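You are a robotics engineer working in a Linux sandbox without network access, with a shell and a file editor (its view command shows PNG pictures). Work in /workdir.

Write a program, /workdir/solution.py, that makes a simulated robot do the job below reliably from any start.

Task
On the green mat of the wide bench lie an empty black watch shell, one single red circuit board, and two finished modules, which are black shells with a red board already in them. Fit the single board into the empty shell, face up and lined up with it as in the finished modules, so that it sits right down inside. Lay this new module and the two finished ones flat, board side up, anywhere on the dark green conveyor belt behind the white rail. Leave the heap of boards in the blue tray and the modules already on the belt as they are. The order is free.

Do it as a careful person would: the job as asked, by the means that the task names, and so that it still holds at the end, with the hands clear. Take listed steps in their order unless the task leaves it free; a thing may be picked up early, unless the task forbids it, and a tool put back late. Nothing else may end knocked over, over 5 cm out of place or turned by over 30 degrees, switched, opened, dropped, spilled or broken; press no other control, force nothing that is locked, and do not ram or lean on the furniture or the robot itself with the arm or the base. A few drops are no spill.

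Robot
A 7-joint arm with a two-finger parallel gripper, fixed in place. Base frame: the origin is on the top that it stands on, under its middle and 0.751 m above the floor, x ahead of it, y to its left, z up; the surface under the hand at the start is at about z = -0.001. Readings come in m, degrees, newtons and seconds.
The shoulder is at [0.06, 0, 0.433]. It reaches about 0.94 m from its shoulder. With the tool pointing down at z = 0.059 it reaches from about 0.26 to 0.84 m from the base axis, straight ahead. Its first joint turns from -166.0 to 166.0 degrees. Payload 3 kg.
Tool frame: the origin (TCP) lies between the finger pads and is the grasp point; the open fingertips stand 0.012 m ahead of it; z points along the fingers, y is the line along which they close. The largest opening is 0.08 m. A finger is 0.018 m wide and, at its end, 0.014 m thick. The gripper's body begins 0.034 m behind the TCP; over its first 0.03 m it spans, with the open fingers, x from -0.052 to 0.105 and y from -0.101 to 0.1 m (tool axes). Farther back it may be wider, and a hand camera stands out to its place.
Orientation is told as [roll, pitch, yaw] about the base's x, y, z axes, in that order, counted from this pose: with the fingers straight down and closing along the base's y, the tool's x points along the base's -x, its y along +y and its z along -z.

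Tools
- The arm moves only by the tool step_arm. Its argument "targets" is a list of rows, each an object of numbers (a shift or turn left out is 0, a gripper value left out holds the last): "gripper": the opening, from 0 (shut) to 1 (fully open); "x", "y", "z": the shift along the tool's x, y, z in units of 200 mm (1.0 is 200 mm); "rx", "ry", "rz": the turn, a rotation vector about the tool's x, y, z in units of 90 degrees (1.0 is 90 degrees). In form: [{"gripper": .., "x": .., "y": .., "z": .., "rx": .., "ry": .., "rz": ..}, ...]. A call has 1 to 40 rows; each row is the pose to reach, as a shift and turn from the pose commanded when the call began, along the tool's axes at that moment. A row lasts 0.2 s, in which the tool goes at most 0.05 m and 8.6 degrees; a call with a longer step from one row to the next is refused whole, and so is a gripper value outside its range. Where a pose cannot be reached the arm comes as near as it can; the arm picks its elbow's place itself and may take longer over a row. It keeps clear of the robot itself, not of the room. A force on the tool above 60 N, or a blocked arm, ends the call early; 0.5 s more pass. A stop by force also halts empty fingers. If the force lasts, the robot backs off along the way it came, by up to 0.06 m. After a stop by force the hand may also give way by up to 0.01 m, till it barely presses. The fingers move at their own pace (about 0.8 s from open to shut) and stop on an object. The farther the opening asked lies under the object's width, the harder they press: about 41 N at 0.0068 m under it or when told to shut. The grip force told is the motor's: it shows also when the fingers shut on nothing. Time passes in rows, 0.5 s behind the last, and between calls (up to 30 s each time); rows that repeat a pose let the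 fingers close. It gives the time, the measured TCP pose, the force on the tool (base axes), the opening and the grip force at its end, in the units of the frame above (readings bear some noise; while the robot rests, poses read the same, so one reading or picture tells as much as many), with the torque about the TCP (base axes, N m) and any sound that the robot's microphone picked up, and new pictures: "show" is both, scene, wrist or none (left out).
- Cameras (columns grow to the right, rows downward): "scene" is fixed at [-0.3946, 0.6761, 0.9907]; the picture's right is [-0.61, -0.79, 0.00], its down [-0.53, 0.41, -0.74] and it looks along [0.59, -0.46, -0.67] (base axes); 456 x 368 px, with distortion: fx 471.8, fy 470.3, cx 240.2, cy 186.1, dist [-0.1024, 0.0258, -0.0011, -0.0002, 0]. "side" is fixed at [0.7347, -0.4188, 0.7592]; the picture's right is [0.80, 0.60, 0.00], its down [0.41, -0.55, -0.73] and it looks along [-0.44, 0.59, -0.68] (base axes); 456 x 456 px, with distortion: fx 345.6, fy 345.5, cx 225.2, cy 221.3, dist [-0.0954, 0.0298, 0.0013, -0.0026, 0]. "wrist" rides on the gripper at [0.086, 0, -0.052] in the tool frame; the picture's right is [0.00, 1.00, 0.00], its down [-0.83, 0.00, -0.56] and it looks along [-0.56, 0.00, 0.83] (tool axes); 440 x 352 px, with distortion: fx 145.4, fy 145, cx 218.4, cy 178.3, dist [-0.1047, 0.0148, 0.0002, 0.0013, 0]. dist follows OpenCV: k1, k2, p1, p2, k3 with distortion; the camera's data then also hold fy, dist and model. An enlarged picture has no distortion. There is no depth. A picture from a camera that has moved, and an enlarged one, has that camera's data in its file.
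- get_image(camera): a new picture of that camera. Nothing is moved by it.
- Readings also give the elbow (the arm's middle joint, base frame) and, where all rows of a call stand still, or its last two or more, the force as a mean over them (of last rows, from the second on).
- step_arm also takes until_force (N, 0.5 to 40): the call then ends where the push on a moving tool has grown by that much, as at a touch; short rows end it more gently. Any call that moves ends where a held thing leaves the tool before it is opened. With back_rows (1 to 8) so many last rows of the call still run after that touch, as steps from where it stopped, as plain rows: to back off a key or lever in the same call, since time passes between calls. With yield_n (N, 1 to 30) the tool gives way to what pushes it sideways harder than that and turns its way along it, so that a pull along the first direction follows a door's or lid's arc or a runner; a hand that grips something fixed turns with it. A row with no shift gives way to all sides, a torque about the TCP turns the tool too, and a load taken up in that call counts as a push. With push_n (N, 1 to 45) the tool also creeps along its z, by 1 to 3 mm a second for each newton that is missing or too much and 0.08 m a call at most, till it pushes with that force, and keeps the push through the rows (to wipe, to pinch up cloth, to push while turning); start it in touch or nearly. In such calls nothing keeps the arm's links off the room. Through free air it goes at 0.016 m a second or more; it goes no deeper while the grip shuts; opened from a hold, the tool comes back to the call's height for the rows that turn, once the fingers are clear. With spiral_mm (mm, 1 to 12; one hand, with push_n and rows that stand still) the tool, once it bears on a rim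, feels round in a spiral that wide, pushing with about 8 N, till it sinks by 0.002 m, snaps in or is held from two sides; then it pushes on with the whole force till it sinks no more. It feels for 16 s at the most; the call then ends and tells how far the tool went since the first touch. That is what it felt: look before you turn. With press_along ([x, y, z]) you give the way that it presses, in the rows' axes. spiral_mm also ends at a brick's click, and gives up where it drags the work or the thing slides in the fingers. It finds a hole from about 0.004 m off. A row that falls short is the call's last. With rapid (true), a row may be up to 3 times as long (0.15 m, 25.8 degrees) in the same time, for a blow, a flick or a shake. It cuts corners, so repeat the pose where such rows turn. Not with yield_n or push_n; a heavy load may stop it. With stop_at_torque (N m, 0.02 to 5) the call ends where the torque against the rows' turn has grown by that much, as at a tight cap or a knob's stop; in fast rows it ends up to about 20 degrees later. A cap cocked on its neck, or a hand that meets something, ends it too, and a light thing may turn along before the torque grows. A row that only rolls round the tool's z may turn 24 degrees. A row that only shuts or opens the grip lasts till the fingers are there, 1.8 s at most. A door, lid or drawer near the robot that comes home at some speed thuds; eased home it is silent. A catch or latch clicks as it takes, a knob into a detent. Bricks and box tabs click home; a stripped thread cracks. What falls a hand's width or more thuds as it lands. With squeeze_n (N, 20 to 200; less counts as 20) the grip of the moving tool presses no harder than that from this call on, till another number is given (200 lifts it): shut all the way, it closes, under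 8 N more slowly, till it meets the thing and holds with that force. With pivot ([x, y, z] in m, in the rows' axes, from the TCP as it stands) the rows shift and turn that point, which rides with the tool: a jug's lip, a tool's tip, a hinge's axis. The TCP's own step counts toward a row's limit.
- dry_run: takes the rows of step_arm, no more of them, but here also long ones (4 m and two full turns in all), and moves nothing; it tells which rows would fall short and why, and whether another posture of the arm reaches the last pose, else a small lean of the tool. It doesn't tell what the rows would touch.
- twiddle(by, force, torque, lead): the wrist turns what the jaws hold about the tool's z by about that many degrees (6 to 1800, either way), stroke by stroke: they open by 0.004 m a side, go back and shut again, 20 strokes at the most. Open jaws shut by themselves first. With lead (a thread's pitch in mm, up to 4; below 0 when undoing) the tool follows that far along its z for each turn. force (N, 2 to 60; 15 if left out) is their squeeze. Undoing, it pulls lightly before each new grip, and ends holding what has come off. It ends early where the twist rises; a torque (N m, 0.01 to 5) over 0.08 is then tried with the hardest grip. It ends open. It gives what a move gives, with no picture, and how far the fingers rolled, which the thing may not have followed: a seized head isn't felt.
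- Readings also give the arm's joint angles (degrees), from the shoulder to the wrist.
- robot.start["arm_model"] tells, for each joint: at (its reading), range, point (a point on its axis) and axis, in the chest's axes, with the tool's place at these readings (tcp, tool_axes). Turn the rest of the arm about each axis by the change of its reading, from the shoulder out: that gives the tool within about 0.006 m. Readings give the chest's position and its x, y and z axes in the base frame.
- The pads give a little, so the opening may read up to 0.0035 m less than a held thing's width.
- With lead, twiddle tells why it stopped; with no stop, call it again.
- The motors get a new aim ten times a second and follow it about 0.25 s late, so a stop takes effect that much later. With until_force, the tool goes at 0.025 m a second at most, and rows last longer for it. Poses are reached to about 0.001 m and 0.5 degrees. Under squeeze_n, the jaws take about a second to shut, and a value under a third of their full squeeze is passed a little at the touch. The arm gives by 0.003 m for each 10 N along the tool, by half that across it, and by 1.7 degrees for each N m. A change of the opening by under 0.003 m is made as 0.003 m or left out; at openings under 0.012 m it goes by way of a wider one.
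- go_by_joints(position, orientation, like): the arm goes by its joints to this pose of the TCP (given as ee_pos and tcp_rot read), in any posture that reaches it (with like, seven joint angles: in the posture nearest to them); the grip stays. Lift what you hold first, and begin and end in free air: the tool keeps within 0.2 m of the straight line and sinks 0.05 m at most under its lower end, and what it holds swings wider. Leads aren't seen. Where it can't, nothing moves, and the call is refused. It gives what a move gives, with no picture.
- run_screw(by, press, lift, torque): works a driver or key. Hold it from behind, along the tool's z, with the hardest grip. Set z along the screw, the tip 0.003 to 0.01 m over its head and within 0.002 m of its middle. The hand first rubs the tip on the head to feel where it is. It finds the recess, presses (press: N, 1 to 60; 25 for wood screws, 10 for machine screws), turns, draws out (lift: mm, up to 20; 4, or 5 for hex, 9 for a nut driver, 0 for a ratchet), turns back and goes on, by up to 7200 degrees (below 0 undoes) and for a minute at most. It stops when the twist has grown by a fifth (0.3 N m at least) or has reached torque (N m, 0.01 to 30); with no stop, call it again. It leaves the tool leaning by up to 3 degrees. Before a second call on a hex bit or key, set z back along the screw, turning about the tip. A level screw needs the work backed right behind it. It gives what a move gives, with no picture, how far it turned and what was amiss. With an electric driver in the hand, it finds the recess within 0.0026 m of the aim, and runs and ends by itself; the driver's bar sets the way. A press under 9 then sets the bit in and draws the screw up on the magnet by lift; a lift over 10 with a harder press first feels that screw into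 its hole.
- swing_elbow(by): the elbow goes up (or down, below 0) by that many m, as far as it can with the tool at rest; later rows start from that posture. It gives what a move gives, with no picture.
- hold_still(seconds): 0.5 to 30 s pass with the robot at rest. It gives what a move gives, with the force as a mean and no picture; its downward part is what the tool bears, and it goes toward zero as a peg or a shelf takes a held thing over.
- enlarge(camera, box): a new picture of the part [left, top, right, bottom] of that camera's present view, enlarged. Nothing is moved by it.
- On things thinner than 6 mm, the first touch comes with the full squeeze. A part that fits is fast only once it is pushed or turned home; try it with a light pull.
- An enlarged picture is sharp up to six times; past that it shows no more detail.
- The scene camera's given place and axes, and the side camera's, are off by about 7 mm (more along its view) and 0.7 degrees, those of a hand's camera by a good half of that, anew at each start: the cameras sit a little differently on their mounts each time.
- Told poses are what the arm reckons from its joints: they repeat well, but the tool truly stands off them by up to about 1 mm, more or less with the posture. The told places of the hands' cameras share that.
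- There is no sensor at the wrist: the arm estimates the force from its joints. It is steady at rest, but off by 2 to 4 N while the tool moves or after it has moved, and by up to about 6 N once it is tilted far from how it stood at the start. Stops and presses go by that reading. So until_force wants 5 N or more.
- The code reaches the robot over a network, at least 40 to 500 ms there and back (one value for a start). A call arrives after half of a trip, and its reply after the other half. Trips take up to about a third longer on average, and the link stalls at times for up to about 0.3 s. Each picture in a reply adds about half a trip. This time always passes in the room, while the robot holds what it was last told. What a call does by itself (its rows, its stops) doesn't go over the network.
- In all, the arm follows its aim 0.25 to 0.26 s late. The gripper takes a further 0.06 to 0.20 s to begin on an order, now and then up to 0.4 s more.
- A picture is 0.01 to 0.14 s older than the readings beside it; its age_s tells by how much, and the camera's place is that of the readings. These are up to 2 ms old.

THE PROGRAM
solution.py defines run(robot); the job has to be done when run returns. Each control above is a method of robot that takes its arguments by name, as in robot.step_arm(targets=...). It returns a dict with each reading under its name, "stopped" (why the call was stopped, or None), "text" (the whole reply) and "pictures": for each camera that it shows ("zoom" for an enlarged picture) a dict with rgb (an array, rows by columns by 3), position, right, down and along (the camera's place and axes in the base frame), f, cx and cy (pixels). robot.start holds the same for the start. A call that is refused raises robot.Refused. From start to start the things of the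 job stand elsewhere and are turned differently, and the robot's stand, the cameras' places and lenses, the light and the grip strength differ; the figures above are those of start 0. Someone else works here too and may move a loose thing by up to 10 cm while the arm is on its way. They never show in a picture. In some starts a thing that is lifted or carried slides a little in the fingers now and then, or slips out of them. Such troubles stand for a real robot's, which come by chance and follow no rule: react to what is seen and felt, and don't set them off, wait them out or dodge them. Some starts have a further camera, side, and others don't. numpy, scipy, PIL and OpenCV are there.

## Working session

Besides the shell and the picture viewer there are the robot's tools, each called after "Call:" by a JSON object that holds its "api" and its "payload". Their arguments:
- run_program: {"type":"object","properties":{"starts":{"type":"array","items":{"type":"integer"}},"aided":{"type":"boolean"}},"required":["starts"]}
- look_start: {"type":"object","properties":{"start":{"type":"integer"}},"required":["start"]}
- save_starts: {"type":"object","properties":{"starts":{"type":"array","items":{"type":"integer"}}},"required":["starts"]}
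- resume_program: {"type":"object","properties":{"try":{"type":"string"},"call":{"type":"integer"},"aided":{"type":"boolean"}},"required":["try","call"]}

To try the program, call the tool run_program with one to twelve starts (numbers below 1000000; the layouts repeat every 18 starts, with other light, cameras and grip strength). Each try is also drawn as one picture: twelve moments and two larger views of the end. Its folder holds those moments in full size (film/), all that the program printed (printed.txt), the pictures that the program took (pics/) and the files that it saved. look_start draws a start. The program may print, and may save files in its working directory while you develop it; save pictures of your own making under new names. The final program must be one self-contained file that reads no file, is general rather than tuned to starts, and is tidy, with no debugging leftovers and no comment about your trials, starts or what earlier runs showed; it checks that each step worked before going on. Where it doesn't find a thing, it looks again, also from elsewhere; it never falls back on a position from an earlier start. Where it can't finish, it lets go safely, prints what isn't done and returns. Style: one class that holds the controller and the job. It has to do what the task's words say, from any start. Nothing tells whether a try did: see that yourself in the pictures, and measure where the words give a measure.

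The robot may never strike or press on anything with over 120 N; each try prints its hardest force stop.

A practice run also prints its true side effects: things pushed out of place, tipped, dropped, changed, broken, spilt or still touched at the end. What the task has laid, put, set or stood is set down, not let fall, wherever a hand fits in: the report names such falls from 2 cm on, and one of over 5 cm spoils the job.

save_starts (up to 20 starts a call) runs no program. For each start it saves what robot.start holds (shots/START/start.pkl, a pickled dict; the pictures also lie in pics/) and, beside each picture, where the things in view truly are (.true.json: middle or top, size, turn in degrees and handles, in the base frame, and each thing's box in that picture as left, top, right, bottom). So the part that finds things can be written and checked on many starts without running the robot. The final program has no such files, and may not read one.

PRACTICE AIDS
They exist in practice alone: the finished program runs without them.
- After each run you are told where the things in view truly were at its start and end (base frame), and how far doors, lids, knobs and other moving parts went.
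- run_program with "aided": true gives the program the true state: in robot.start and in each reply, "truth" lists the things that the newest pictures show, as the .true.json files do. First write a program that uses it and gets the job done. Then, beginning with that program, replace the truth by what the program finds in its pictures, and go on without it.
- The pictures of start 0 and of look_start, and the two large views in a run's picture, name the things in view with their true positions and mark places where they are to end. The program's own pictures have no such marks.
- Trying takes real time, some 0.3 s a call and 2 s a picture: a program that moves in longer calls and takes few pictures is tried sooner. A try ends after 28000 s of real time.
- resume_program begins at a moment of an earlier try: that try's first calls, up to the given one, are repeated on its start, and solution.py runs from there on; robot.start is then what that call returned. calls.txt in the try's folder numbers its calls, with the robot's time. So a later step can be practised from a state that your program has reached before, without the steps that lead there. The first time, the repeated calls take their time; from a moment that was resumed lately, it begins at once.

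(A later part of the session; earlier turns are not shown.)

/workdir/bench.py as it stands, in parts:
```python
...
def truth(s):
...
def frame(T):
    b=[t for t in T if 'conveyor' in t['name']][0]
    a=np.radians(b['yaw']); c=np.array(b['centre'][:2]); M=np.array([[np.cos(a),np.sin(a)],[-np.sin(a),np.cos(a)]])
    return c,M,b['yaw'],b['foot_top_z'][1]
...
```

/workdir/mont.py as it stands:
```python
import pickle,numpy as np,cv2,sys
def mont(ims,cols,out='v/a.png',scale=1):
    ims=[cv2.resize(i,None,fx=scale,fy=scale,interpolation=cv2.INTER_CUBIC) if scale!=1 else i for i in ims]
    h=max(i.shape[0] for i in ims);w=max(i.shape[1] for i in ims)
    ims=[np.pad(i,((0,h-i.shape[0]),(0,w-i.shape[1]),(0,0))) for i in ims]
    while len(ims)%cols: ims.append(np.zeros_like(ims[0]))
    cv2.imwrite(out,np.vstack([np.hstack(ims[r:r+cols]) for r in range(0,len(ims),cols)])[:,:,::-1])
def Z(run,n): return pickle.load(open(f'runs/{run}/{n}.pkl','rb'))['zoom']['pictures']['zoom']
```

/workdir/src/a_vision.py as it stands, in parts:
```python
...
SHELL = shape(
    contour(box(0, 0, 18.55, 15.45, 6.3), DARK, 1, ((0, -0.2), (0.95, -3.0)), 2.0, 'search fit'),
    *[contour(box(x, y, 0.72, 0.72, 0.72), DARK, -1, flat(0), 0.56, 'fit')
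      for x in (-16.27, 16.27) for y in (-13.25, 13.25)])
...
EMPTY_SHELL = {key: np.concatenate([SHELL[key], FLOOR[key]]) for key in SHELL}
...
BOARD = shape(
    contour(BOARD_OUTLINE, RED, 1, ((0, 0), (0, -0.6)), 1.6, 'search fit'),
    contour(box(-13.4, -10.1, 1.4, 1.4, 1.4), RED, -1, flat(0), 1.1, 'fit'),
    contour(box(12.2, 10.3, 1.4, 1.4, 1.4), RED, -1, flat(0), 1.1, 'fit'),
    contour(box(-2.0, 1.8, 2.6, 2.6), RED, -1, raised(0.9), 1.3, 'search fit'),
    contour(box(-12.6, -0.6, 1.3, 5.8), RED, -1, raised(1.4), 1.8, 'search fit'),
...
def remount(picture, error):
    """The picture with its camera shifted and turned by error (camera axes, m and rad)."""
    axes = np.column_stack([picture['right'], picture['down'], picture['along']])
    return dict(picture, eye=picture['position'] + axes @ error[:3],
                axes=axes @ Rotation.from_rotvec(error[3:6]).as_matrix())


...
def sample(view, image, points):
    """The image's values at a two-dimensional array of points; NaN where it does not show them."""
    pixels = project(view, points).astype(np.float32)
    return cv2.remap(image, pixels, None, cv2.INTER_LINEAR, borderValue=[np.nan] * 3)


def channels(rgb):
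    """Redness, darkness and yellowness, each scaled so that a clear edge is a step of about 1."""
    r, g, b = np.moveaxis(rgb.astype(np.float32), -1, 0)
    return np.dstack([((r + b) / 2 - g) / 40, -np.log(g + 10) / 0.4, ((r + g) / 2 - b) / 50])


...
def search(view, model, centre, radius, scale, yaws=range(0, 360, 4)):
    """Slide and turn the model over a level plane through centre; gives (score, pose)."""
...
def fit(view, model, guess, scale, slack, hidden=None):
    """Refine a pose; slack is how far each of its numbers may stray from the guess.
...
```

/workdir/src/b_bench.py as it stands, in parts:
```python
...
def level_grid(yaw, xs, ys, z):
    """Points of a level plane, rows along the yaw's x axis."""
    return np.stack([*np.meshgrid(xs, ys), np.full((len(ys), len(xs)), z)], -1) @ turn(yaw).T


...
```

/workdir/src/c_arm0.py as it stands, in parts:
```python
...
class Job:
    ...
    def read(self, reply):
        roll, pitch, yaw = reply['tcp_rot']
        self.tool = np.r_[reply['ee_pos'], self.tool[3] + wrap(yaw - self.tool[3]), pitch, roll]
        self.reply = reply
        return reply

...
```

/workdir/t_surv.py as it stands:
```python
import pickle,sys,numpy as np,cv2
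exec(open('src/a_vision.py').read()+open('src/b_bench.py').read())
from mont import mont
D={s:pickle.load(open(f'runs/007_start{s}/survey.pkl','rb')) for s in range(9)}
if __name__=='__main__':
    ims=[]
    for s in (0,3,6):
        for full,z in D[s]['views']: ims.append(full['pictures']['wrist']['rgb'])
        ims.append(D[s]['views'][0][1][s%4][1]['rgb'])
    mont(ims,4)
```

View /workdir/v/a.png

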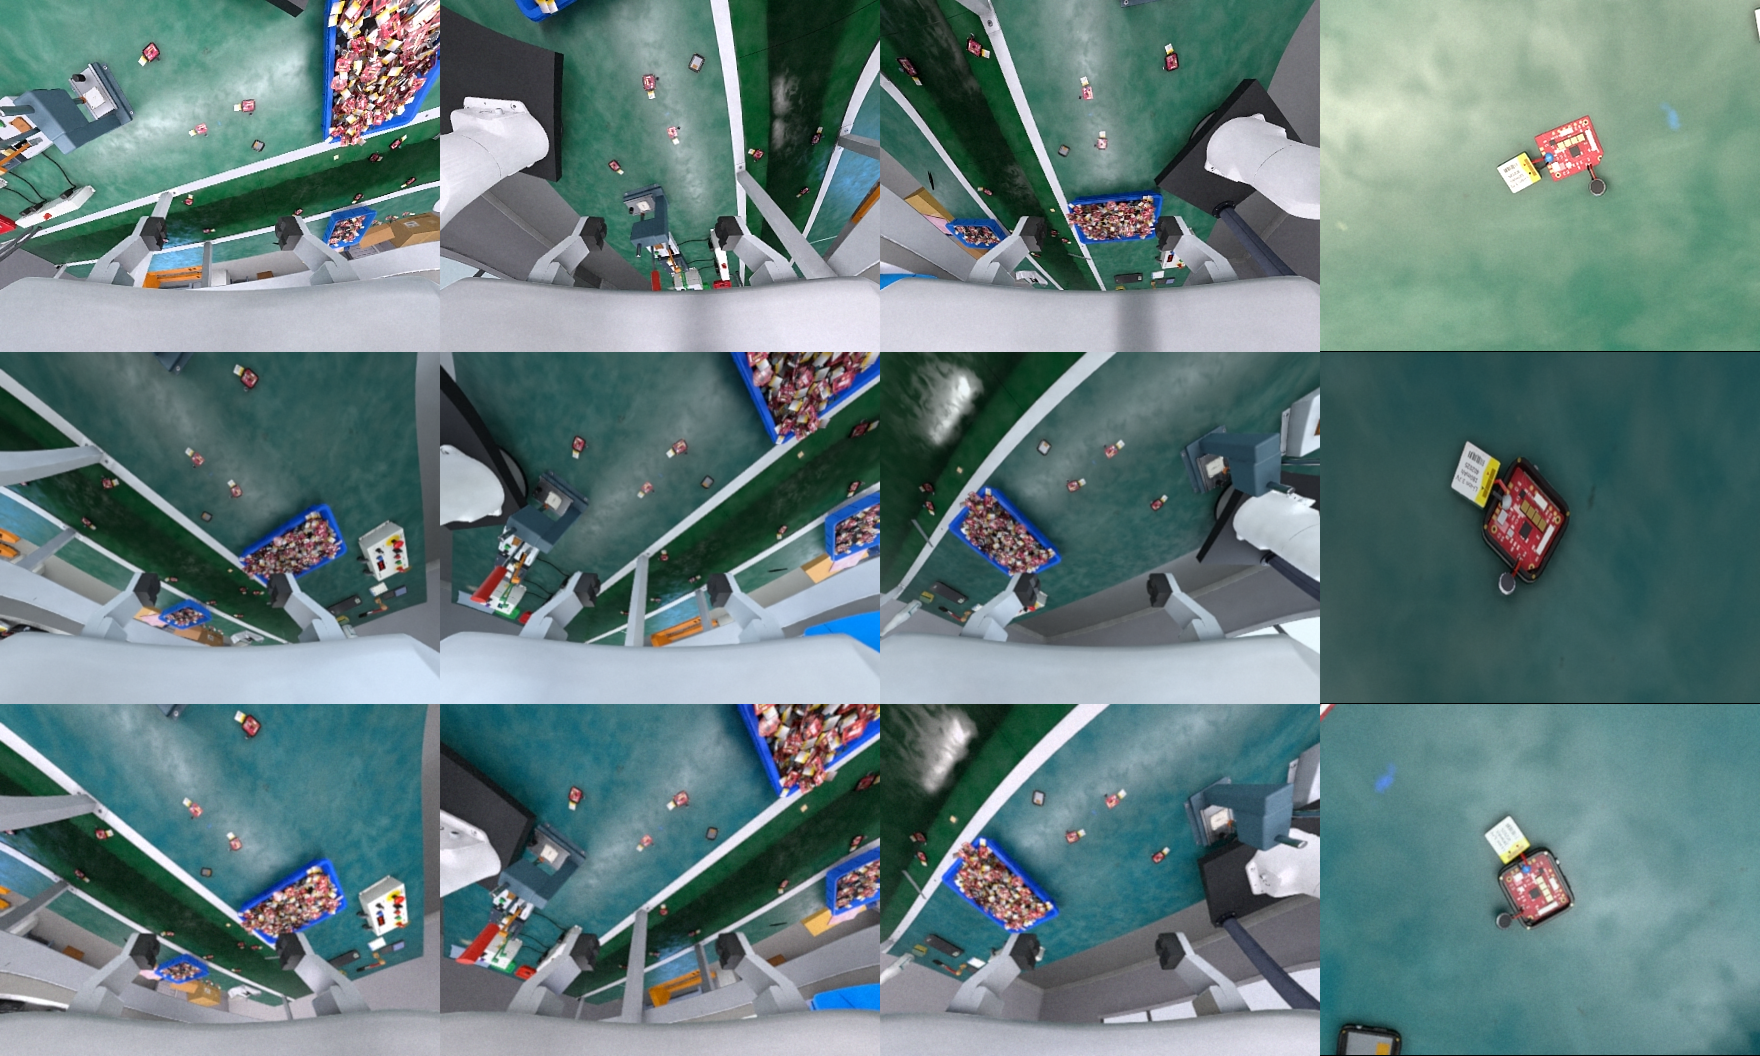

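```bash
cd /workdir && cat > t_id.py <<'EOF'
from t_surv import *
import time
np.set_printoptions(precision=1,suppress=True,linewidth=170)
from bench import truth,frame
rows=[[],[],[],[]]
for s in range(9):
    c0,M,yaw,z=frame(truth(s)); seen=set()
    for full,zs in D[s]['views']:
        for c,p in zs:
            uv=M@(c[:2]-c0)
            kind=0 if np.hypot(*(uv-[.075,-.388]))<.03 else 1 if np.hypot(*(uv-[-.1,-.41]))<.03 else 2 if uv[1]<-.55 else 3
            v=remount(p,np.zeros(6)); v['channels']=channels(p['rgb'])
            c=np.r_[c[:2],0.0]
            t=time.time()
            sb,pb=search(v,BOARD,c,.028,1); ss,ps=search(v,EMPTY_SHELL,c+[0,0,.004],.028,1)
            sm,_=search(v,SHELL,pb[:3]+[0,0,.004],.003,1,[pb[3]])
            S=[.004,.004,.004,8,2,2]
            pb,qb,_=fit(v,BOARD,pb,1,S); ps,qs,_=fit(v,SHELL,ps,1,S)
            pose=ps if kind==3 else pb
            if s%3==0: print(s,kind,f'board {sb:.2f} {qb:.2f} ring {sm:.2f} | shell {ss:.2f} {qs:.2f}',(pose[:3]-c)*1000,'%.1f'%(time.time()-t))
            rows[kind].append((sb,qb,sm,ss,qs))
            if kind not in seen:
                seen.add(kind)
                g=level_grid(pose[3],np.arange(-.028,.05,.0004),np.arange(.036,-.03,-.0004),0)+pose[:3]
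                D[s][kind]=np.nan_to_num(sample(v,p['rgb'].astype(np.float32),g)).astype(np.uint8)
np.set_printoptions(precision=2)
for k in range(4): print(k,len(rows[k]),np.min(rows[k],0),np.max(rows[k],0))
mont([D[s][k] for k in range(4) for s in range(9)],9)
EOF
python t_id.py
```

```text
0 0 board 0.65 0.94 ring 0.32 | shell 0.23 0.37 [-20.9   5.4   1.9] 0.4
0 3 board 0.16 0.13 ring 0.28 | shell 0.88 0.99 [-5.4 -0.3  3.6] 0.3
0 1 board 0.55 0.87 ring 0.84 | shell 0.55 0.79 [-6.2 -0.6  1.2] 0.4
0 2 board 0.60 0.92 ring 0.80 | shell 0.50 0.90 [-5.7 -1.1  1.3] 0.4
0 0 board 0.42 0.65 ring 0.21 | shell 0.23 0.30 [-16.1  14.1   3.4] 0.4
0 3 board 0.12 0.02 ring 0.28 | shell 0.89 1.00 [-1.8  5.8  8.3] 0.3
0 1 board 0.51 0.90 ring 0.58 | shell 0.41 1.00 [-1.5  6.6  2.7] 0.3
0 2 board 0.42 0.72 ring 0.85 | shell 0.54 0.78 [-1.3  5.6 -0.7] 0.4
3 0 board 0.61 0.83 ring 0.24 | shell 0.25 0.21 [ 6.8 11.7 -4.1] 0.3
3 3 board 0.10 0.00 ring 0.22 | shell 0.78 0.72 [-1.9 -1.5  4.4] 0.3
3 1 board 0.40 0.49 ring 0.71 | shell 0.47 0.82 [ 0.7 -4.  -2.5] 0.3
3 2 board 0.47 0.89 ring 0.72 | shell 0.54 0.69 [ 3.2 -4.4 -2.4] 0.4
3 0 board 0.58 0.80 ring 0.28 | shell 0.24 0.38 [ 2.5 14.4 -3. ] 0.4
3 3 board 0.11 0.01 ring 0.22 | shell 0.78 0.97 [-2.8 -2.3 -2.8] 0.3
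3 1 board 0.43 0.75 ring 0.59 | shell 0.43 0.97 [-4.  -1.9 -2.8] 0.3
3 2 board 0.49 0.79 ring 0.70 | shell 0.46 0.69 [-2.1 -2.2 -3.3] 0.3
6 0 board 0.61 0.88 ring 0.30 | shell 0.26 0.07 [-6.9  8.8 12.2] 0.3
6 3 board 0.12 0.01 ring 0.34 | shell 0.77 0.84 [ 4.1 -2.1 10.8] 0.3
6 1 board 0.39 0.60 ring 0.63 | shell 0.43 0.78 [ 2.4 -2.2  7.3] 0.4
6 2 board 0.53 0.90 ring 0.62 | shell 0.49 0.74 [ 1.4 -2.9  8.3] 0.3
6 0 board 0.60 0.82 ring 0.26 | shell 0.24 0.03 [-10.8  12.3   9.5] 0.3
6 3 board 0.14 0.04 ring 0.27 | shell 0.84 0.75 [2.4 0.8 2.6] 0.4
6 1 board 0.42 0.78 ring 0.67 | shell 0.47 0.76 [-2.3 -0.2 11.5] 0.4
6 2 board 0.48 0.84 ring 0.63 | shell 0.45 0.87 [-4.4 -2.   6.5] 0.4
0 18 [0.42 0.54 0.16 0.2  0.  ] [0.65 0.94 0.32 0.27 0.42]
1 18 [0.35 0.27 0.52 0.38 0.56] [0.55 0.9  0.84 0.55 1.  ]
2 18 [0.3  0.17 0.61 0.44 0.51] [0.6  0.92 0.85 0.6  0.94]
3 18 [0.1  0.   0.06 0.71 0.64] [0.19 0.2  0.34 0.89 1.  ]
```

View /workdir/v/a.png

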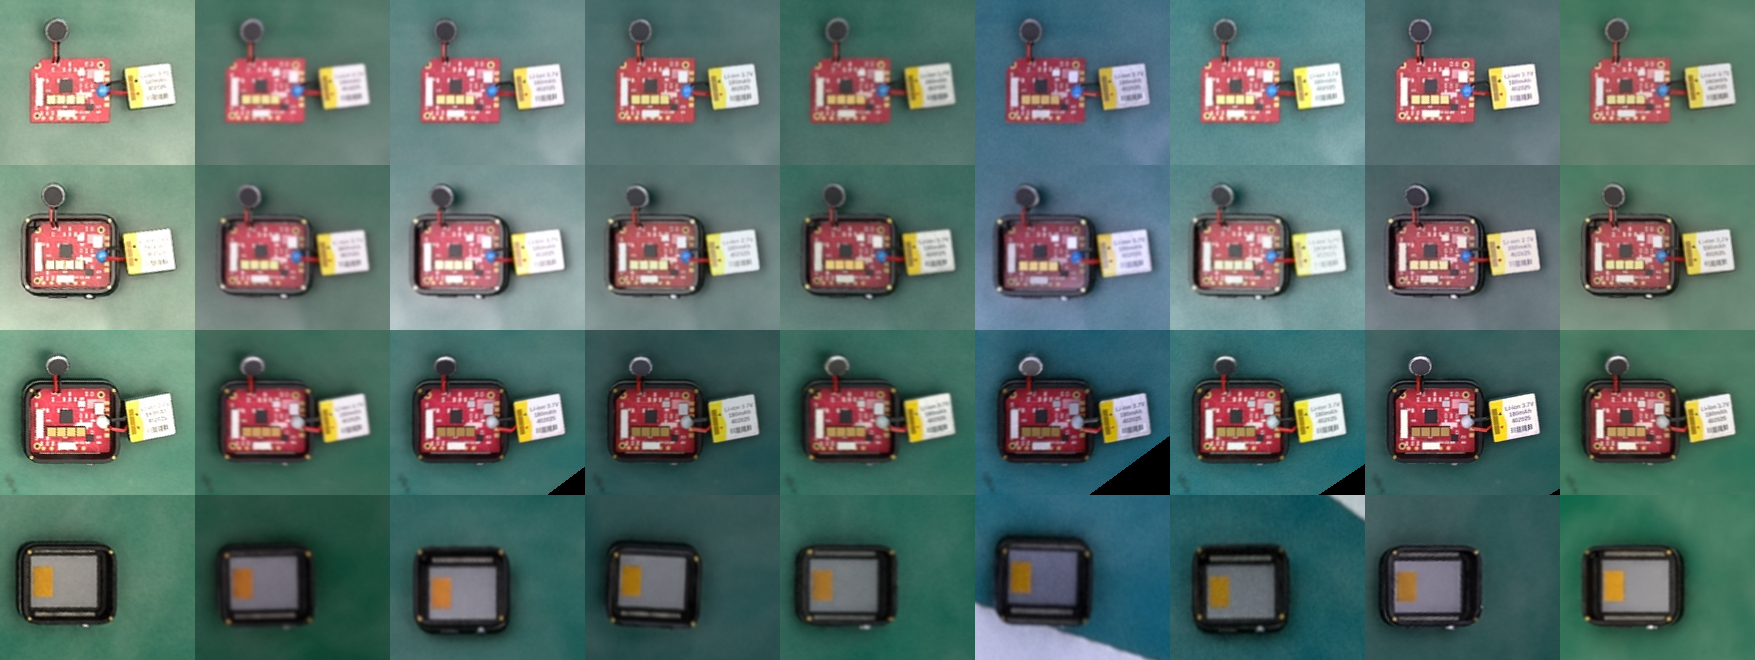

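```bash
cd /workdir && cat > t_map.py <<'EOF'
from t_surv import *
from bench import truth,frame
CELL=0.004
def disc(r):
    n=round(r/CELL); return cv2.getStructuringElement(cv2.MORPH_ELLIPSE,(2*n+1,2*n+1))
def ground(view,grid):
    plan=sample(view,view['scenery'],grid)
    seen=np.isfinite(plan[...,0])
    tone=np.log(np.nan_to_num(plan)+15)
    tone=cv2.GaussianBlur(tone,(3,3),0.7)
    rough=cv2.morphologyEx(tone,cv2.MORPH_GRADIENT,disc(0.008))
    green=tone[...,1]-tone[...,0]
    bare=seen&(green>0.06)&(rough[...,1]<0.22)
    bare=cv2.morphologyEx(bare.astype(np.uint8),cv2.MORPH_OPEN,disc(0.016))
    n,lab,st,_=cv2.connectedComponentsWithStats(bare)
    bare=(lab>0)&(st[lab,4]*CELL**2>0.03)
    # spots
    u8=np.nan_to_num(plan).astype(np.uint8)
    back=np.log(cv2.medianBlur(u8,21).astype(np.float32)+15)
    d=tone-back
    odd=np.maximum(np.minimum(d[...,0]-d[...,1],-green+0.25),-d[...,1])
    return plan,bare,odd*seen,seen
ims=[]
for s in map(int,sys.argv[1:]):
    c0,M,yaw,z=frame(truth(s)); o=M@c0
    grid=level_grid(yaw,o[0]+np.arange(-.55,.55,CELL),o[1]+np.arange(0,-.9,-CELL),0)
    tot=0
    for full,zs in D[s]['views']:
        p=full['pictures']['wrist']; v=remount(p,np.zeros(6)); v['scenery']=p['rgb'].astype(np.float32); v['scenery'][205:]=np.nan
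        plan,bare,odd,seen=ground(v,grid); tot=tot|bare
        im=np.nan_to_num(plan).astype(np.uint8); im[~bare,0]=200
        ims.append(im)
    ims.append(np.dstack([np.clip(odd*400,0,255).astype(np.uint8)]*3))
    tall=cv2.morphologyEx((~tot.astype(bool)).astype(np.uint8),cv2.MORPH_OPEN,disc(0.045))
    ims.append(np.dstack([tall*255,tot.astype(np.uint8)*255,tall*0]))
mont(ims,5,scale=1.25)
EOF
python t_map.py 0 3 5 6 7
```

```text
(no output)
```

View /workdir/v/a.png

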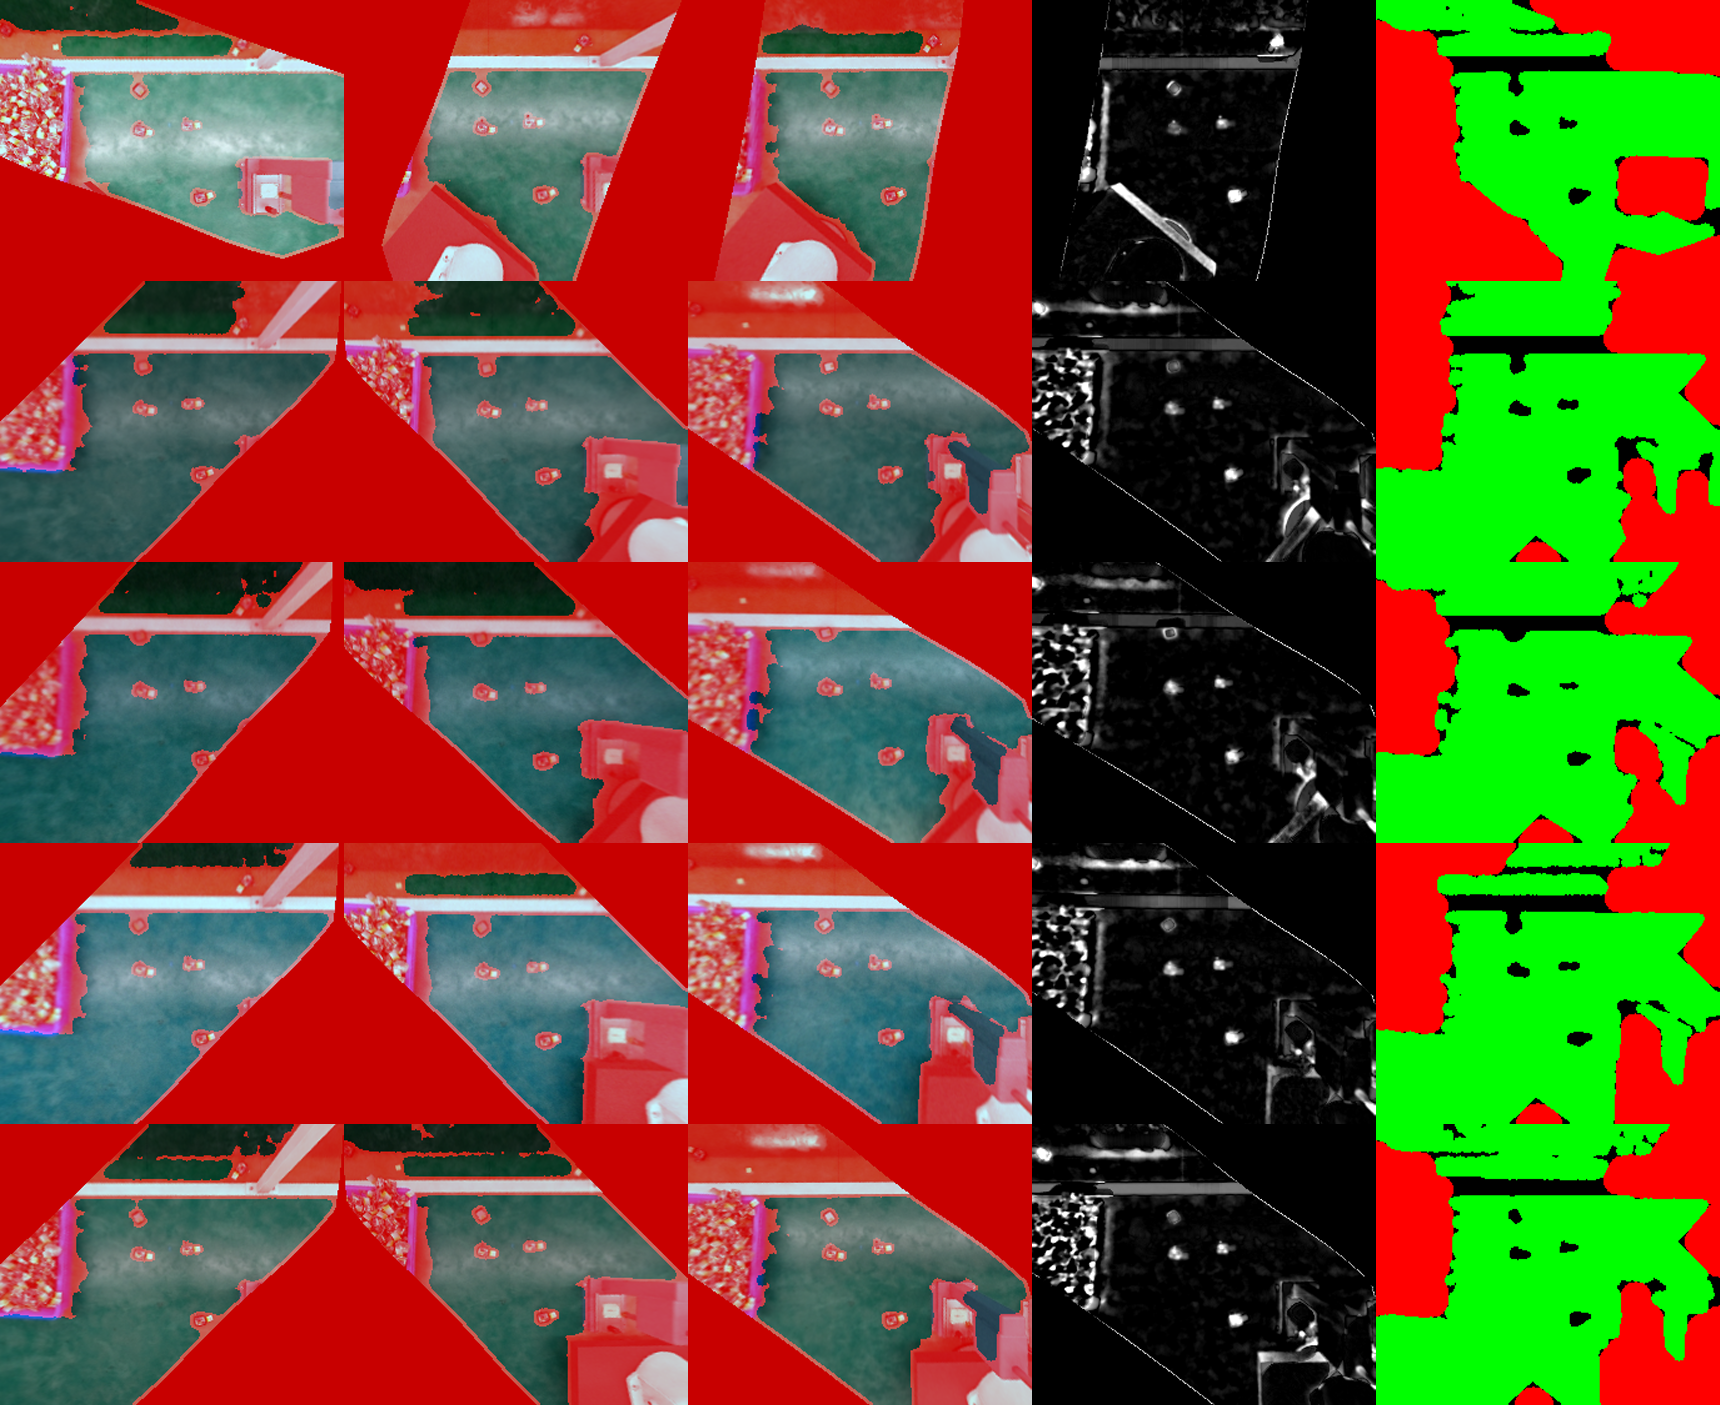

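```bash
cd /workdir && cat > arm.py <<'EOF'
import pickle,numpy as np
from scipy.spatial.transform import Rotation as Rot
from bench import truth,frame
def chain(start,q):
    m=start['arm_model']; J=m['joints'] if 'joints' in m else m
    R=np.eye(3); t=np.zeros(3); P=[];A=[]
    for j,a in zip(J,q):
        p=R@np.array(j['point'])+t; ax=R@np.array(j['axis']); ax/=np.linalg.norm(ax)
        P.append(p+start['chest position']);A.append(ax)
        Q=Rot.from_rotvec(ax*np.radians(a-j['at'])).as_matrix()
        R=Q@R; t=Q@(t-p)+p
    return np.array(P),np.array(A),R@np.array(m['tcp'])+t+start['chest position']
def closest(p,a,q,b):
    s=np.linalg.lstsq(np.c_[a,-b],q-p,rcond=None)[0]; return p+s[0]*a
def spheres(start,q):
    P,A,tcp=chain(start,q)
    W=closest(P[4],A[4],P[5],A[5]); up=A[4]*np.sign(A[4]@(P[3]-W))
    P0,A0,_=chain(start,[0,0,0,150,0,25,0]); left=A[5]*np.sign(A0[5][1])
    S=[]
    for s in np.linspace(.21,.31,4): S.append((W+s*up,.06,'fore'))
    for s in np.linspace(.03,.2,8): S.append((W+s*up+left*(.095-.15*s),.035,'plate'))
    for s in np.linspace(-.01,.08,4): S.append((W+left*s,.052,'j6'))
    F=closest(P[6],A[6],P[5],A[5]); tz=(F-tcp)/np.linalg.norm(F-tcp)
    for s in np.linspace(-.08,.04,5): S.append((F+s*tz,.046,'j7'))
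    E=closest(P[3],A[3],P[2],A[2]); Sh=closest(P[1],A[1],P[0],A[0])
    for s in (-.055,0,.055): S.append((E+s*A[3],.06,'elbow'))
    ua=A[2]*np.sign(A[2]@(E-Sh))
    for s in np.linspace(.07,.24,5): S.append((Sh+s*ua,.06,'upper'))
    return S
BOX={'shelf':([-2,-.21,.37],[2,.3,.405]),'press':([.26,-.62,0],[.33,-.51,.25]),'lever':([.315,-.57,.2],[.34,-.535,.36]),'post':([.28,-.21,0],[.31,-.18,.4])}
def clearance(start,q,fr):
    c,M,yaw,z=fr; out={}
    for p,r,n in spheres(start,q):
        b=np.r_[M@(p[:2]-c),p[2]-z-.004]
        for k,(lo,hi) in BOX.items():
            d=np.linalg.norm(b-np.clip(b,lo,hi))-r
            if d<out.get(k,(9,))[0]: out[k]=(round(float(d),3),n)
    return out
def ik(start,p,yaw,q3=0):
    from scipy.optimize import least_squares
    def f(x):
        q=np.r_[x[:2],q3,x[2:],0]; P,A,t=chain(start,q); return np.r_[(t-p)*10,A[6][:2]]
    x=least_squares(f,[np.degrees(np.arctan2(p[1],p[0])),50,110,0,20]).x
    return np.r_[x[:2],q3,x[2:],0]
if __name__=='__main__':
    st=pickle.load(open('shots/0/start.pkl','rb')); print([ (j['range']) for j in st['arm_model']['joints']]); fr=frame(truth(0))
    print(clearance(st,[15.4,58.7,22.2,98.2,-38.5,31.2,-68.1],fr))
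    for s in (0,2,6)+tuple(s for s in range(18) if (frame(truth(s))[1]@frame(truth(s))[0])[0]>.3)[:1]:
        st=pickle.load(open(f'shots/{s}/start.pkl','rb')); fr=c,M,yaw,z=frame(truth(s)); print(s,-M@c)
        for u,v in ((-.1,-.115),(0,-.115),(.12,-.115),(-.1,-.135),(-.1,-.16),(-.1,-.2),(.1,-.624)):
            p=np.r_[c+M.T@[u,v],z+.004+.04]
            print(u,v,'r %.2f'%np.hypot(*p[:2]),[min(clearance(st,ik(st,p,0,q3),fr).items(),key=lambda k:k[1]) for q3 in (-25,0,25)],ik(st,p,0).round())
EOF
python arm.py; grep -n "move" runs/002_start0/printed.txt | cut -c1-220 | head -40
```

```text
2:move [0.5092 0.102  0.1   ] -> [0.5091, 0.102, 0.1] [0.0, 34.2, -0.1] [-0.3, 0.4, 0.2] 0.0799 None [12.4, 38.2, -1.6, 115.9, 8.2, 59.9, 4.6]
3:move [0.5092 0.102  0.04  ] -> [0.509, 0.102, 0.0403] [0.0, 34.1, -0.1] [0.4, 0.6, 1.5] 0.0799 None [12.1, 46.7, -1.1, 112.2, 8.6, 55.0, 4.1]
5:move [0.5092 0.102  0.1   ] -> [0.5085, 0.1022, 0.1007] [0.0, 34.0, -0.1] [0.5, 1.1, -0.3] 0.0799 None [12.2, 38.0, -1.4, 116.3, 8.0, 59.5, 4.7]
6:move [0.4857 0.1177 0.1   ] -> [0.4864, 0.1174, 0.1002] [0.1, -0.1, 40.2] [-0.6, -0.5, -0.2] 0.0799 None [12.0, 27.4, 2.1, 144.5, -6.0, 8.0, -20.4]
7:move [0.4857 0.1177 0.0423] -> [0.4853, 0.1175, 0.0423] [0.2, -0.1, 40.1] [-0.2, -0.6, 1.9] 0.0799 None [13.4, 38.1, 0.6, 140.2, -6.6, 1.7, -19.7]
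9:move [0.4857 0.1177 0.1   ] -> [0.4852, 0.1176, 0.1003] [0.1, -0.1, 40.1] [-1.3, -0.5, -0.9] 0.0799 None [11.8, 27.3, 2.3, 144.7, -6.3, 8.0, -20.0]
10:move [0.4827 0.0833 0.1   ] -> [0.4831, 0.0833, 0.1006] [0.0, -0.1, -50.2] [-1.5, 1.0, -0.3] 0.0799 None [25.5, 27.4, -8.7, 145.3, 27.8, 8.5, 40.4]
11:move [0.4827 0.0833 0.0423] -> [0.4827, 0.0831, 0.0425] [0.0, -0.1, -50.0] [0.0, 0.1, 0.1] 0.0799 None [18.7, 38.0, -1.5, 140.5, 30.4, 1.7, 37.1]
13:move [0.4827 0.0833 0.1   ] -> [0.4827, 0.0841, 0.1003] [0.1, -0.1, -50.0] [0.2, 1.2, -1.4] 0.0799 None [25.7, 27.4, -8.8, 145.3, 28.1, 8.5, 40.1]
14:move [0.4842 0.3    0.1   ] -> [0.482, 0.2428, 0.0991] [-3.8, 25.2, -14.7] [-0.4, 0.1, 1.3] 0.0799 stopped in row 8: the arm was blocked; the commanded pose is now the measured one [26.5, 36.1, 0.1, 120.1, 18.2, 47.3,
30:move [0.4842 0.3    0.04  ] -> [0.4848, 0.2995, 0.0404] [0.4, 33.9, 0.0] [-1.0, -0.1, 1.2] 0.0799 None [26.1, 51.5, 4.4, 102.2, 15.5, 57.3, 17.9]
32:move [0.4842 0.3    0.1   ] -> [0.4836, 0.2982, 0.0581] [0.4, 33.9, 0.0] [0.1, 0.0, 0.5] 0.0799 stopped in row 2: the arm was blocked; the commanded pose is now the measured one [25.9, 48.8, 4.5, 104.0, 15.5, 58.1, 18
48:move [0.4607 0.3157 0.1   ] -> [0.474, 0.3052, 0.074] [3.6, 20.2, 17.5] [-0.9, -1.1, -1.0] 0.0799 stopped in row 5: the arm was blocked; the commanded pose is now the measured one [29.3, 41.0, 4.8, 116.0, 8.7, 41.9, 9
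64:move [0.4607 0.3157 0.0433] -> [0.4604, 0.3157, 0.0434] [-0.1, 0.1, 40.0] [0.4, -0.6, 0.0] 0.0799 None [37.0, 41.9, 0.8, 127.8, -3.6, 10.5, 1.1]
66:move [0.4607 0.3157 0.1   ] -> [0.4604, 0.3158, 0.1002] [-0.1, 0.1, 39.9] [-1.5, 0.5, -0.6] 0.0799 None [36.3, 32.6, 1.5, 131.8, -3.4, 15.8, 0.9]
67:move [0.4577 0.2813 0.1   ] -> [0.4574, 0.281, 0.1002] [0.0, 0.1, -50.2] [-1.0, -0.4, 0.5] 0.0799 None [51.8, 31.8, -12.2, 135.2, 26.1, 15.0, 66.1]
68:move [0.4577 0.2813 0.0433] -> [0.457, 0.2812, 0.0431] [0.0, 0.1, -49.9] [-1.0, 0.4, 0.4] 0.0799 None [47.0, 41.1, -6.8, 130.8, 29.0, 9.5, 63.2]
70:move [0.4577 0.2813 0.1   ] -> [0.4574, 0.2813, 0.1006] [0.0, 0.1, -49.9] [-0.7, -0.6, -1.9] 0.0799 None [51.8, 31.7, -12.3, 135.3, 26.2, 15.0, 65.9]
71:move [0.3852 0.215  0.1   ] -> [0.3849, 0.2159, 0.1001] [0.1, 33.9, 0.2] [-0.9, 1.1, 0.3] 0.0799 None [25.4, 30.2, 2.8, 133.3, 18.6, 48.6, 11.6]
72:move [0.3852 0.215  0.04  ] -> [0.3848, 0.2148, 0.04] [0.0, 33.9, 0.0] [-0.9, -0.1, 2.5] 0.0799 None [26.1, 40.0, 2.4, 129.2, 20.5, 43.1, 9.4]
74:move [0.3852 0.215  0.1   ] -> [0.3848, 0.2147, 0.1002] [0.0, 33.8, -0.1] [0.0, 0.0, -0.2] 0.0799 None [26.2, 30.1, 1.9, 133.4, 19.3, 48.5, 11.3]
75:move [0.3617 0.2307 0.1   ] -> [0.3613, 0.2317, 0.1001] [-0.1, 0.2, 40.1] [0.4, -0.7, -0.4] 0.0799 None [38.4, 23.6, -0.3, 155.2, 2.1, 1.4, -4.1]
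76:move [0.3617 0.2307 0.0433] -> [0.3611, 0.2307, 0.0433] [0.1, 0.0, 39.9] [-0.8, 0.4, 0.4] 0.0799 None [37.3, 35.8, 0.5, 150.5, 2.0, -6.3, -4.2]
78:move [0.3617 0.2307 0.1   ] -> [0.3609, 0.2312, 0.0999] [0.1, -0.1, 39.9] [-1.3, 0.4, -1.0] 0.0799 None [37.9, 23.6, 0.1, 155.4, 2.0, 0.9, -4.0]
79:move [0.3587 0.1963 0.1   ] -> [0.3584, 0.1969, 0.1005] [-0.1, 0.1, -50.2] [-0.2, -0.1, 0.8] 0.0799 None [44.2, 23.3, -1.4, 156.1, 41.7, 1.0, 51.5]
80:move [0.3587 0.1963 0.0433] -> [0.3587, 0.1968, 0.0437] [-0.1, 0.1, -50.0] [-1.0, 0.2, -0.3] 0.0799 None [31.8, 36.3, 10.0, 150.5, 43.0, -8.5, 47.2]
82:move [0.3587 0.1963 0.1   ] -> [0.3588, 0.196, 0.1002] [-0.1, 0.1, -50.1] [-1.2, 1.1, 0.3] 0.0799 None [44.4, 23.4, -1.5, 156.0, 42.8, 1.1, 50.3]Traceback (most recent call last):
  File "/workdir/arm.py", line 46, in <module>
    st=pickle.load(open('shots/0/start.pkl','rb')); print([ (j['range']) for j in st['arm_model']['joints']]); fr=frame(truth(0))
                                                                                  ~~~~~~~~~~~~~~~^^^^^^^^^^
KeyError: 'joints'
```

```bash
cd /workdir && python -c "
import pickle
print(pickle.load(open('shots/0/start.pkl','rb'))['arm_model'])"
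```

```text
{'at': [23.75, 3.66, -0.24, 150.96, 0.03, 25.37, 23.5], 'range': [[-164.0, 164.0], [-99.0, 99.0], [-164.0, 164.0], [6.0, 174.0], [-164.0, 164.0], [-33.0, 179.0], [-209.0, 119.0]], 'point': [[0.06, 0.0, 0.0], [0.06, 0.0, 0.0], [0.0785, 0.0081, 0.3154], [0.154, 0.041, 0.3101], [0.3732, 0.1363, -0.0015], [0.3732, 0.1363, -0.0015], [0.454, 0.1714, -0.1085]], 'axis': [[0.0, 0.0, 1.0], [-0.4027, 0.9153, 0.0], [0.0584, 0.0257, 0.998], [-0.399, 0.917, -0.0003], [0.3931, 0.1708, -0.9035], [-0.3985, 0.9172, 0.0], [0.0002, 0.0, -1.0]], 'slides': [False, False, False, False, False, False, False], 'tcp': [0.454, 0.1714, -0.2085], 'tool_axes': [[-1.0, 0.0003, -0.0002], [0.0003, 1.0, 0.0], [0.0002, 0.0, -1.0]]}
```

```bash
cd /workdir && python - <<'EOF'
import re
s=open('arm.py').read()
s=s.replace("J=m['joints'] if 'joints' in m else m","J=[dict(at=a,point=p,axis=x) for a,p,x in zip(m['at'],m['point'],m['axis'])]").replace(" print([ (j['range']) for j in st['arm_model']['joints']]);","")
s=s.replace("    print(clearance(st,[15.4,58.7,22.2,98.2,-38.5,31.2,-68.1],fr))","""    for n,q in [('belt free',[15.4,58.7,22.2,98.2,-38.5,31.2,0]),('blocked',[26.5,36.1,0.1,120.1,18.2,47.3,0]),('blocked',[25.9,48.8,4.5,104.0,15.5,58.1,0]),('blocked',[29.3,41.0,4.8,116.0,8.7,41.9,0]),('free',[26.1,51.5,4.4,102.2,15.5,57.3,0]),('free',[36.3,32.6,1.5,131.8,-3.4,15.8,0])]: print(n,clearance(st,q,fr)['shelf'])""")
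open('arm.py','w').write(s)
EOF
python arm.py; python -c "
import pickle
print({tuple(pickle.load(open(f'shots/{s}/start.pkl','rb'))['arm_model']['point'][0]) for s in range(38)})"
```

```text
belt free (0.048, 'j7')
blocked (0.002, 'j7')
blocked (-0.01, 'plate')
blocked (0.018, 'j7')
free (-0.002, 'plate')
free (0.004, 'j7')
0 [-0.15831766 -0.81096518]
-0.1 -0.115 r 0.70 [('shelf', (-0.009, 'plate')), ('shelf', (0.016, 'plate')), ('shelf', (0.037, 'j7'))] [38. 55.  0. 96. -0. 28.  0.]
0 -0.115 r 0.71 [('shelf', (-0.02, 'plate')), ('shelf', (0.007, 'plate')), ('shelf', (0.037, 'j7'))] [30. 57.  0. 93. -0. 30.  0.]
0.12 -0.115 r 0.75 [('shelf', (-0.027, 'plate')), ('shelf', (0.0, 'plate')), ('shelf', (0.037, 'j7'))] [20. 61.  0. 84. -0. 35.  0.]
-0.1 -0.135 r 0.68 [('shelf', (-0.002, 'plate')), ('shelf', (0.028, 'plate')), ('shelf', (0.037, 'j7'))] [ 38.  53.   0. 101.  -0.  26.   0.]
-0.1 -0.16 r 0.65 [('shelf', (0.01, 'plate')), ('shelf', (0.037, 'j7')), ('shelf', (0.037, 'j7'))] [ 38.  50.   0. 107.  -0.  22.   0.]
-0.1 -0.2 r 0.61 [('shelf', (0.027, 'plate')), ('shelf', (0.037, 'j7')), ('shelf', (0.037, 'j7'))] [ 38.  47.   0. 116.  -0.  17.   0.]
0.1 -0.624 r 0.32 [('press', (0.114, 'j7')), ('press', (0.114, 'j7')), ('press', (0.114, 'j7'))] [-17.  39.   0. 167.  -0. -25.   0.]
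2 [ 0.40899707 -0.78281952]
-0.1 -0.115 r 0.84 [('shelf', (0.037, 'j7')), ('shelf', (0.037, 'j7')), ('lever', (0.029, 'upper'))] [-9. 86.  0. 35.  0. 59.  0.]
0 -0.115 r 0.78 [('shelf', (0.037, 'j7')), ('shelf', (0.037, 'j7')), ('shelf', (0.01, 'fore'))] [-16.  67.   0.  72.   0.  41.   0.]
0.12 -0.115 r 0.73 [('shelf', (0.035, 'plate')), ('shelf', (0.032, 'fore')), ('shelf', (0.005, 'fore'))] [-25.  58.   0.  90.   0.  32.   0.]
-0.1 -0.135 r 0.82 [('shelf', (0.037, 'j7')), ('shelf', (0.037, 'j7')), ('shelf', (0.037, 'fore'))] [-8. 77.  0. 52.  0. 51.  0.]
-0.1 -0.16 r 0.80 [('shelf', (0.037, 'j7')), ('shelf', (0.037, 'j7')), ('shelf', (0.037, 'j7'))] [-7. 71.  0. 64.  0. 45.  0.]
-0.1 -0.2 r 0.77 [('shelf', (0.037, 'j7')), ('shelf', (0.037, 'j7')), ('shelf', (0.037, 'j7'))] [-5. 65.  0. 76.  0. 39.  0.]
0.1 -0.624 r 0.35 [('press', (0.015, 'j6')), ('press', (0.029, 'j6')), ('press', (0.086, 'j6'))] [ 20.  37.   0. 163.   0. -20.   0.]
6 [ 0.38693229 -0.81099778]
-0.1 -0.115 r 0.85 [('shelf', (0.036, 'j7')), ('lever', (0.028, 'upper')), ('lever', (0.011, 'upper'))] [40. 91.  0. 27. -0. 58.  0.]
0 -0.115 r 0.80 [('shelf', (0.037, 'j7')), ('shelf', (0.037, 'j7')), ('shelf', (0.021, 'fore'))] [33. 71.  0. 63. -0. 46.  0.]
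0.12 -0.115 r 0.75 [('shelf', (0.037, 'j7')), ('shelf', (0.037, 'j7')), ('shelf', (0.01, 'fore'))] [25. 61.  0. 84. -0. 35.  0.]
-0.1 -0.135 r 0.83 [('shelf', (0.037, 'j7')), ('lever', (0.031, 'upper')), ('lever', (0.014, 'upper'))] [40. 91.  0. 27. -0. 62.  0.]
-0.1 -0.16 r 0.81 [('shelf', (0.037, 'j7')), ('shelf', (0.037, 'j7')), ('shelf', (0.037, 'j7'))] [42. 78.  0. 50. -0. 52.  0.]
-0.1 -0.2 r 0.78 [('shelf', (0.037, 'j7')), ('shelf', (0.037, 'j7')), ('shelf', (0.037, 'j7'))] [44. 69.  0. 67. -0. 43.  0.]
0.1 -0.624 r 0.34 [('press', (0.007, 'j6')), ('press', (0.029, 'j6')), ('press', (0.1, 'j6'))] [ 68.  37.   0. 160.   0. -16.   0.]
12 [-0.38390534 -0.788088  ]
-0.1 -0.115 r 0.73 [('shelf', (-0.035, 'plate')), ('shelf', (-0.014, 'plate')), ('shelf', (0.031, 'plate'))] [-17.  59.   0.  90.   0.  32.   0.]
0 -0.115 r 0.77 [('shelf', (-0.035, 'plate')), ('shelf', (-0.009, 'plate')), ('shelf', (0.028, 'plate'))] [-25.  66.   0.  74.   0.  40.   0.]
0.12 -0.115 r 0.84 [('shelf', (0.028, 'plate')), ('shelf', (0.032, 'plate')), ('shelf', (0.037, 'j7'))] [-32.  91.   0.  27.   0.  61.   0.]
-0.1 -0.135 r 0.71 [('shelf', (-0.035, 'plate')), ('shelf', (-0.004, 'plate')), ('shelf', (0.037, 'j7'))] [-18.  56.   0.  95.   0.  29.   0.]
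-0.1 -0.16 r 0.69 [('shelf', (-0.035, 'plate')), ('shelf', (0.011, 'plate')), ('shelf', (0.037, 'j7'))] [-19.  54.   0. 101.   0.  26.   0.]
-0.1 -0.2 r 0.65 [('shelf', (-0.021, 'plate')), ('shelf', (0.034, 'plate')), ('shelf', (0.037, 'j7'))] [-21.  50.   0. 109.   0.  21.   0.]
0.1 -0.624 r 0.51 [('press', (0.114, 'j7')), ('press', (0.114, 'j7')), ('press', (0.114, 'j7'))] [-71.  42.   0. 131.   0.   7.   0.]
{(0.06, 0.0, 0.0)}
```

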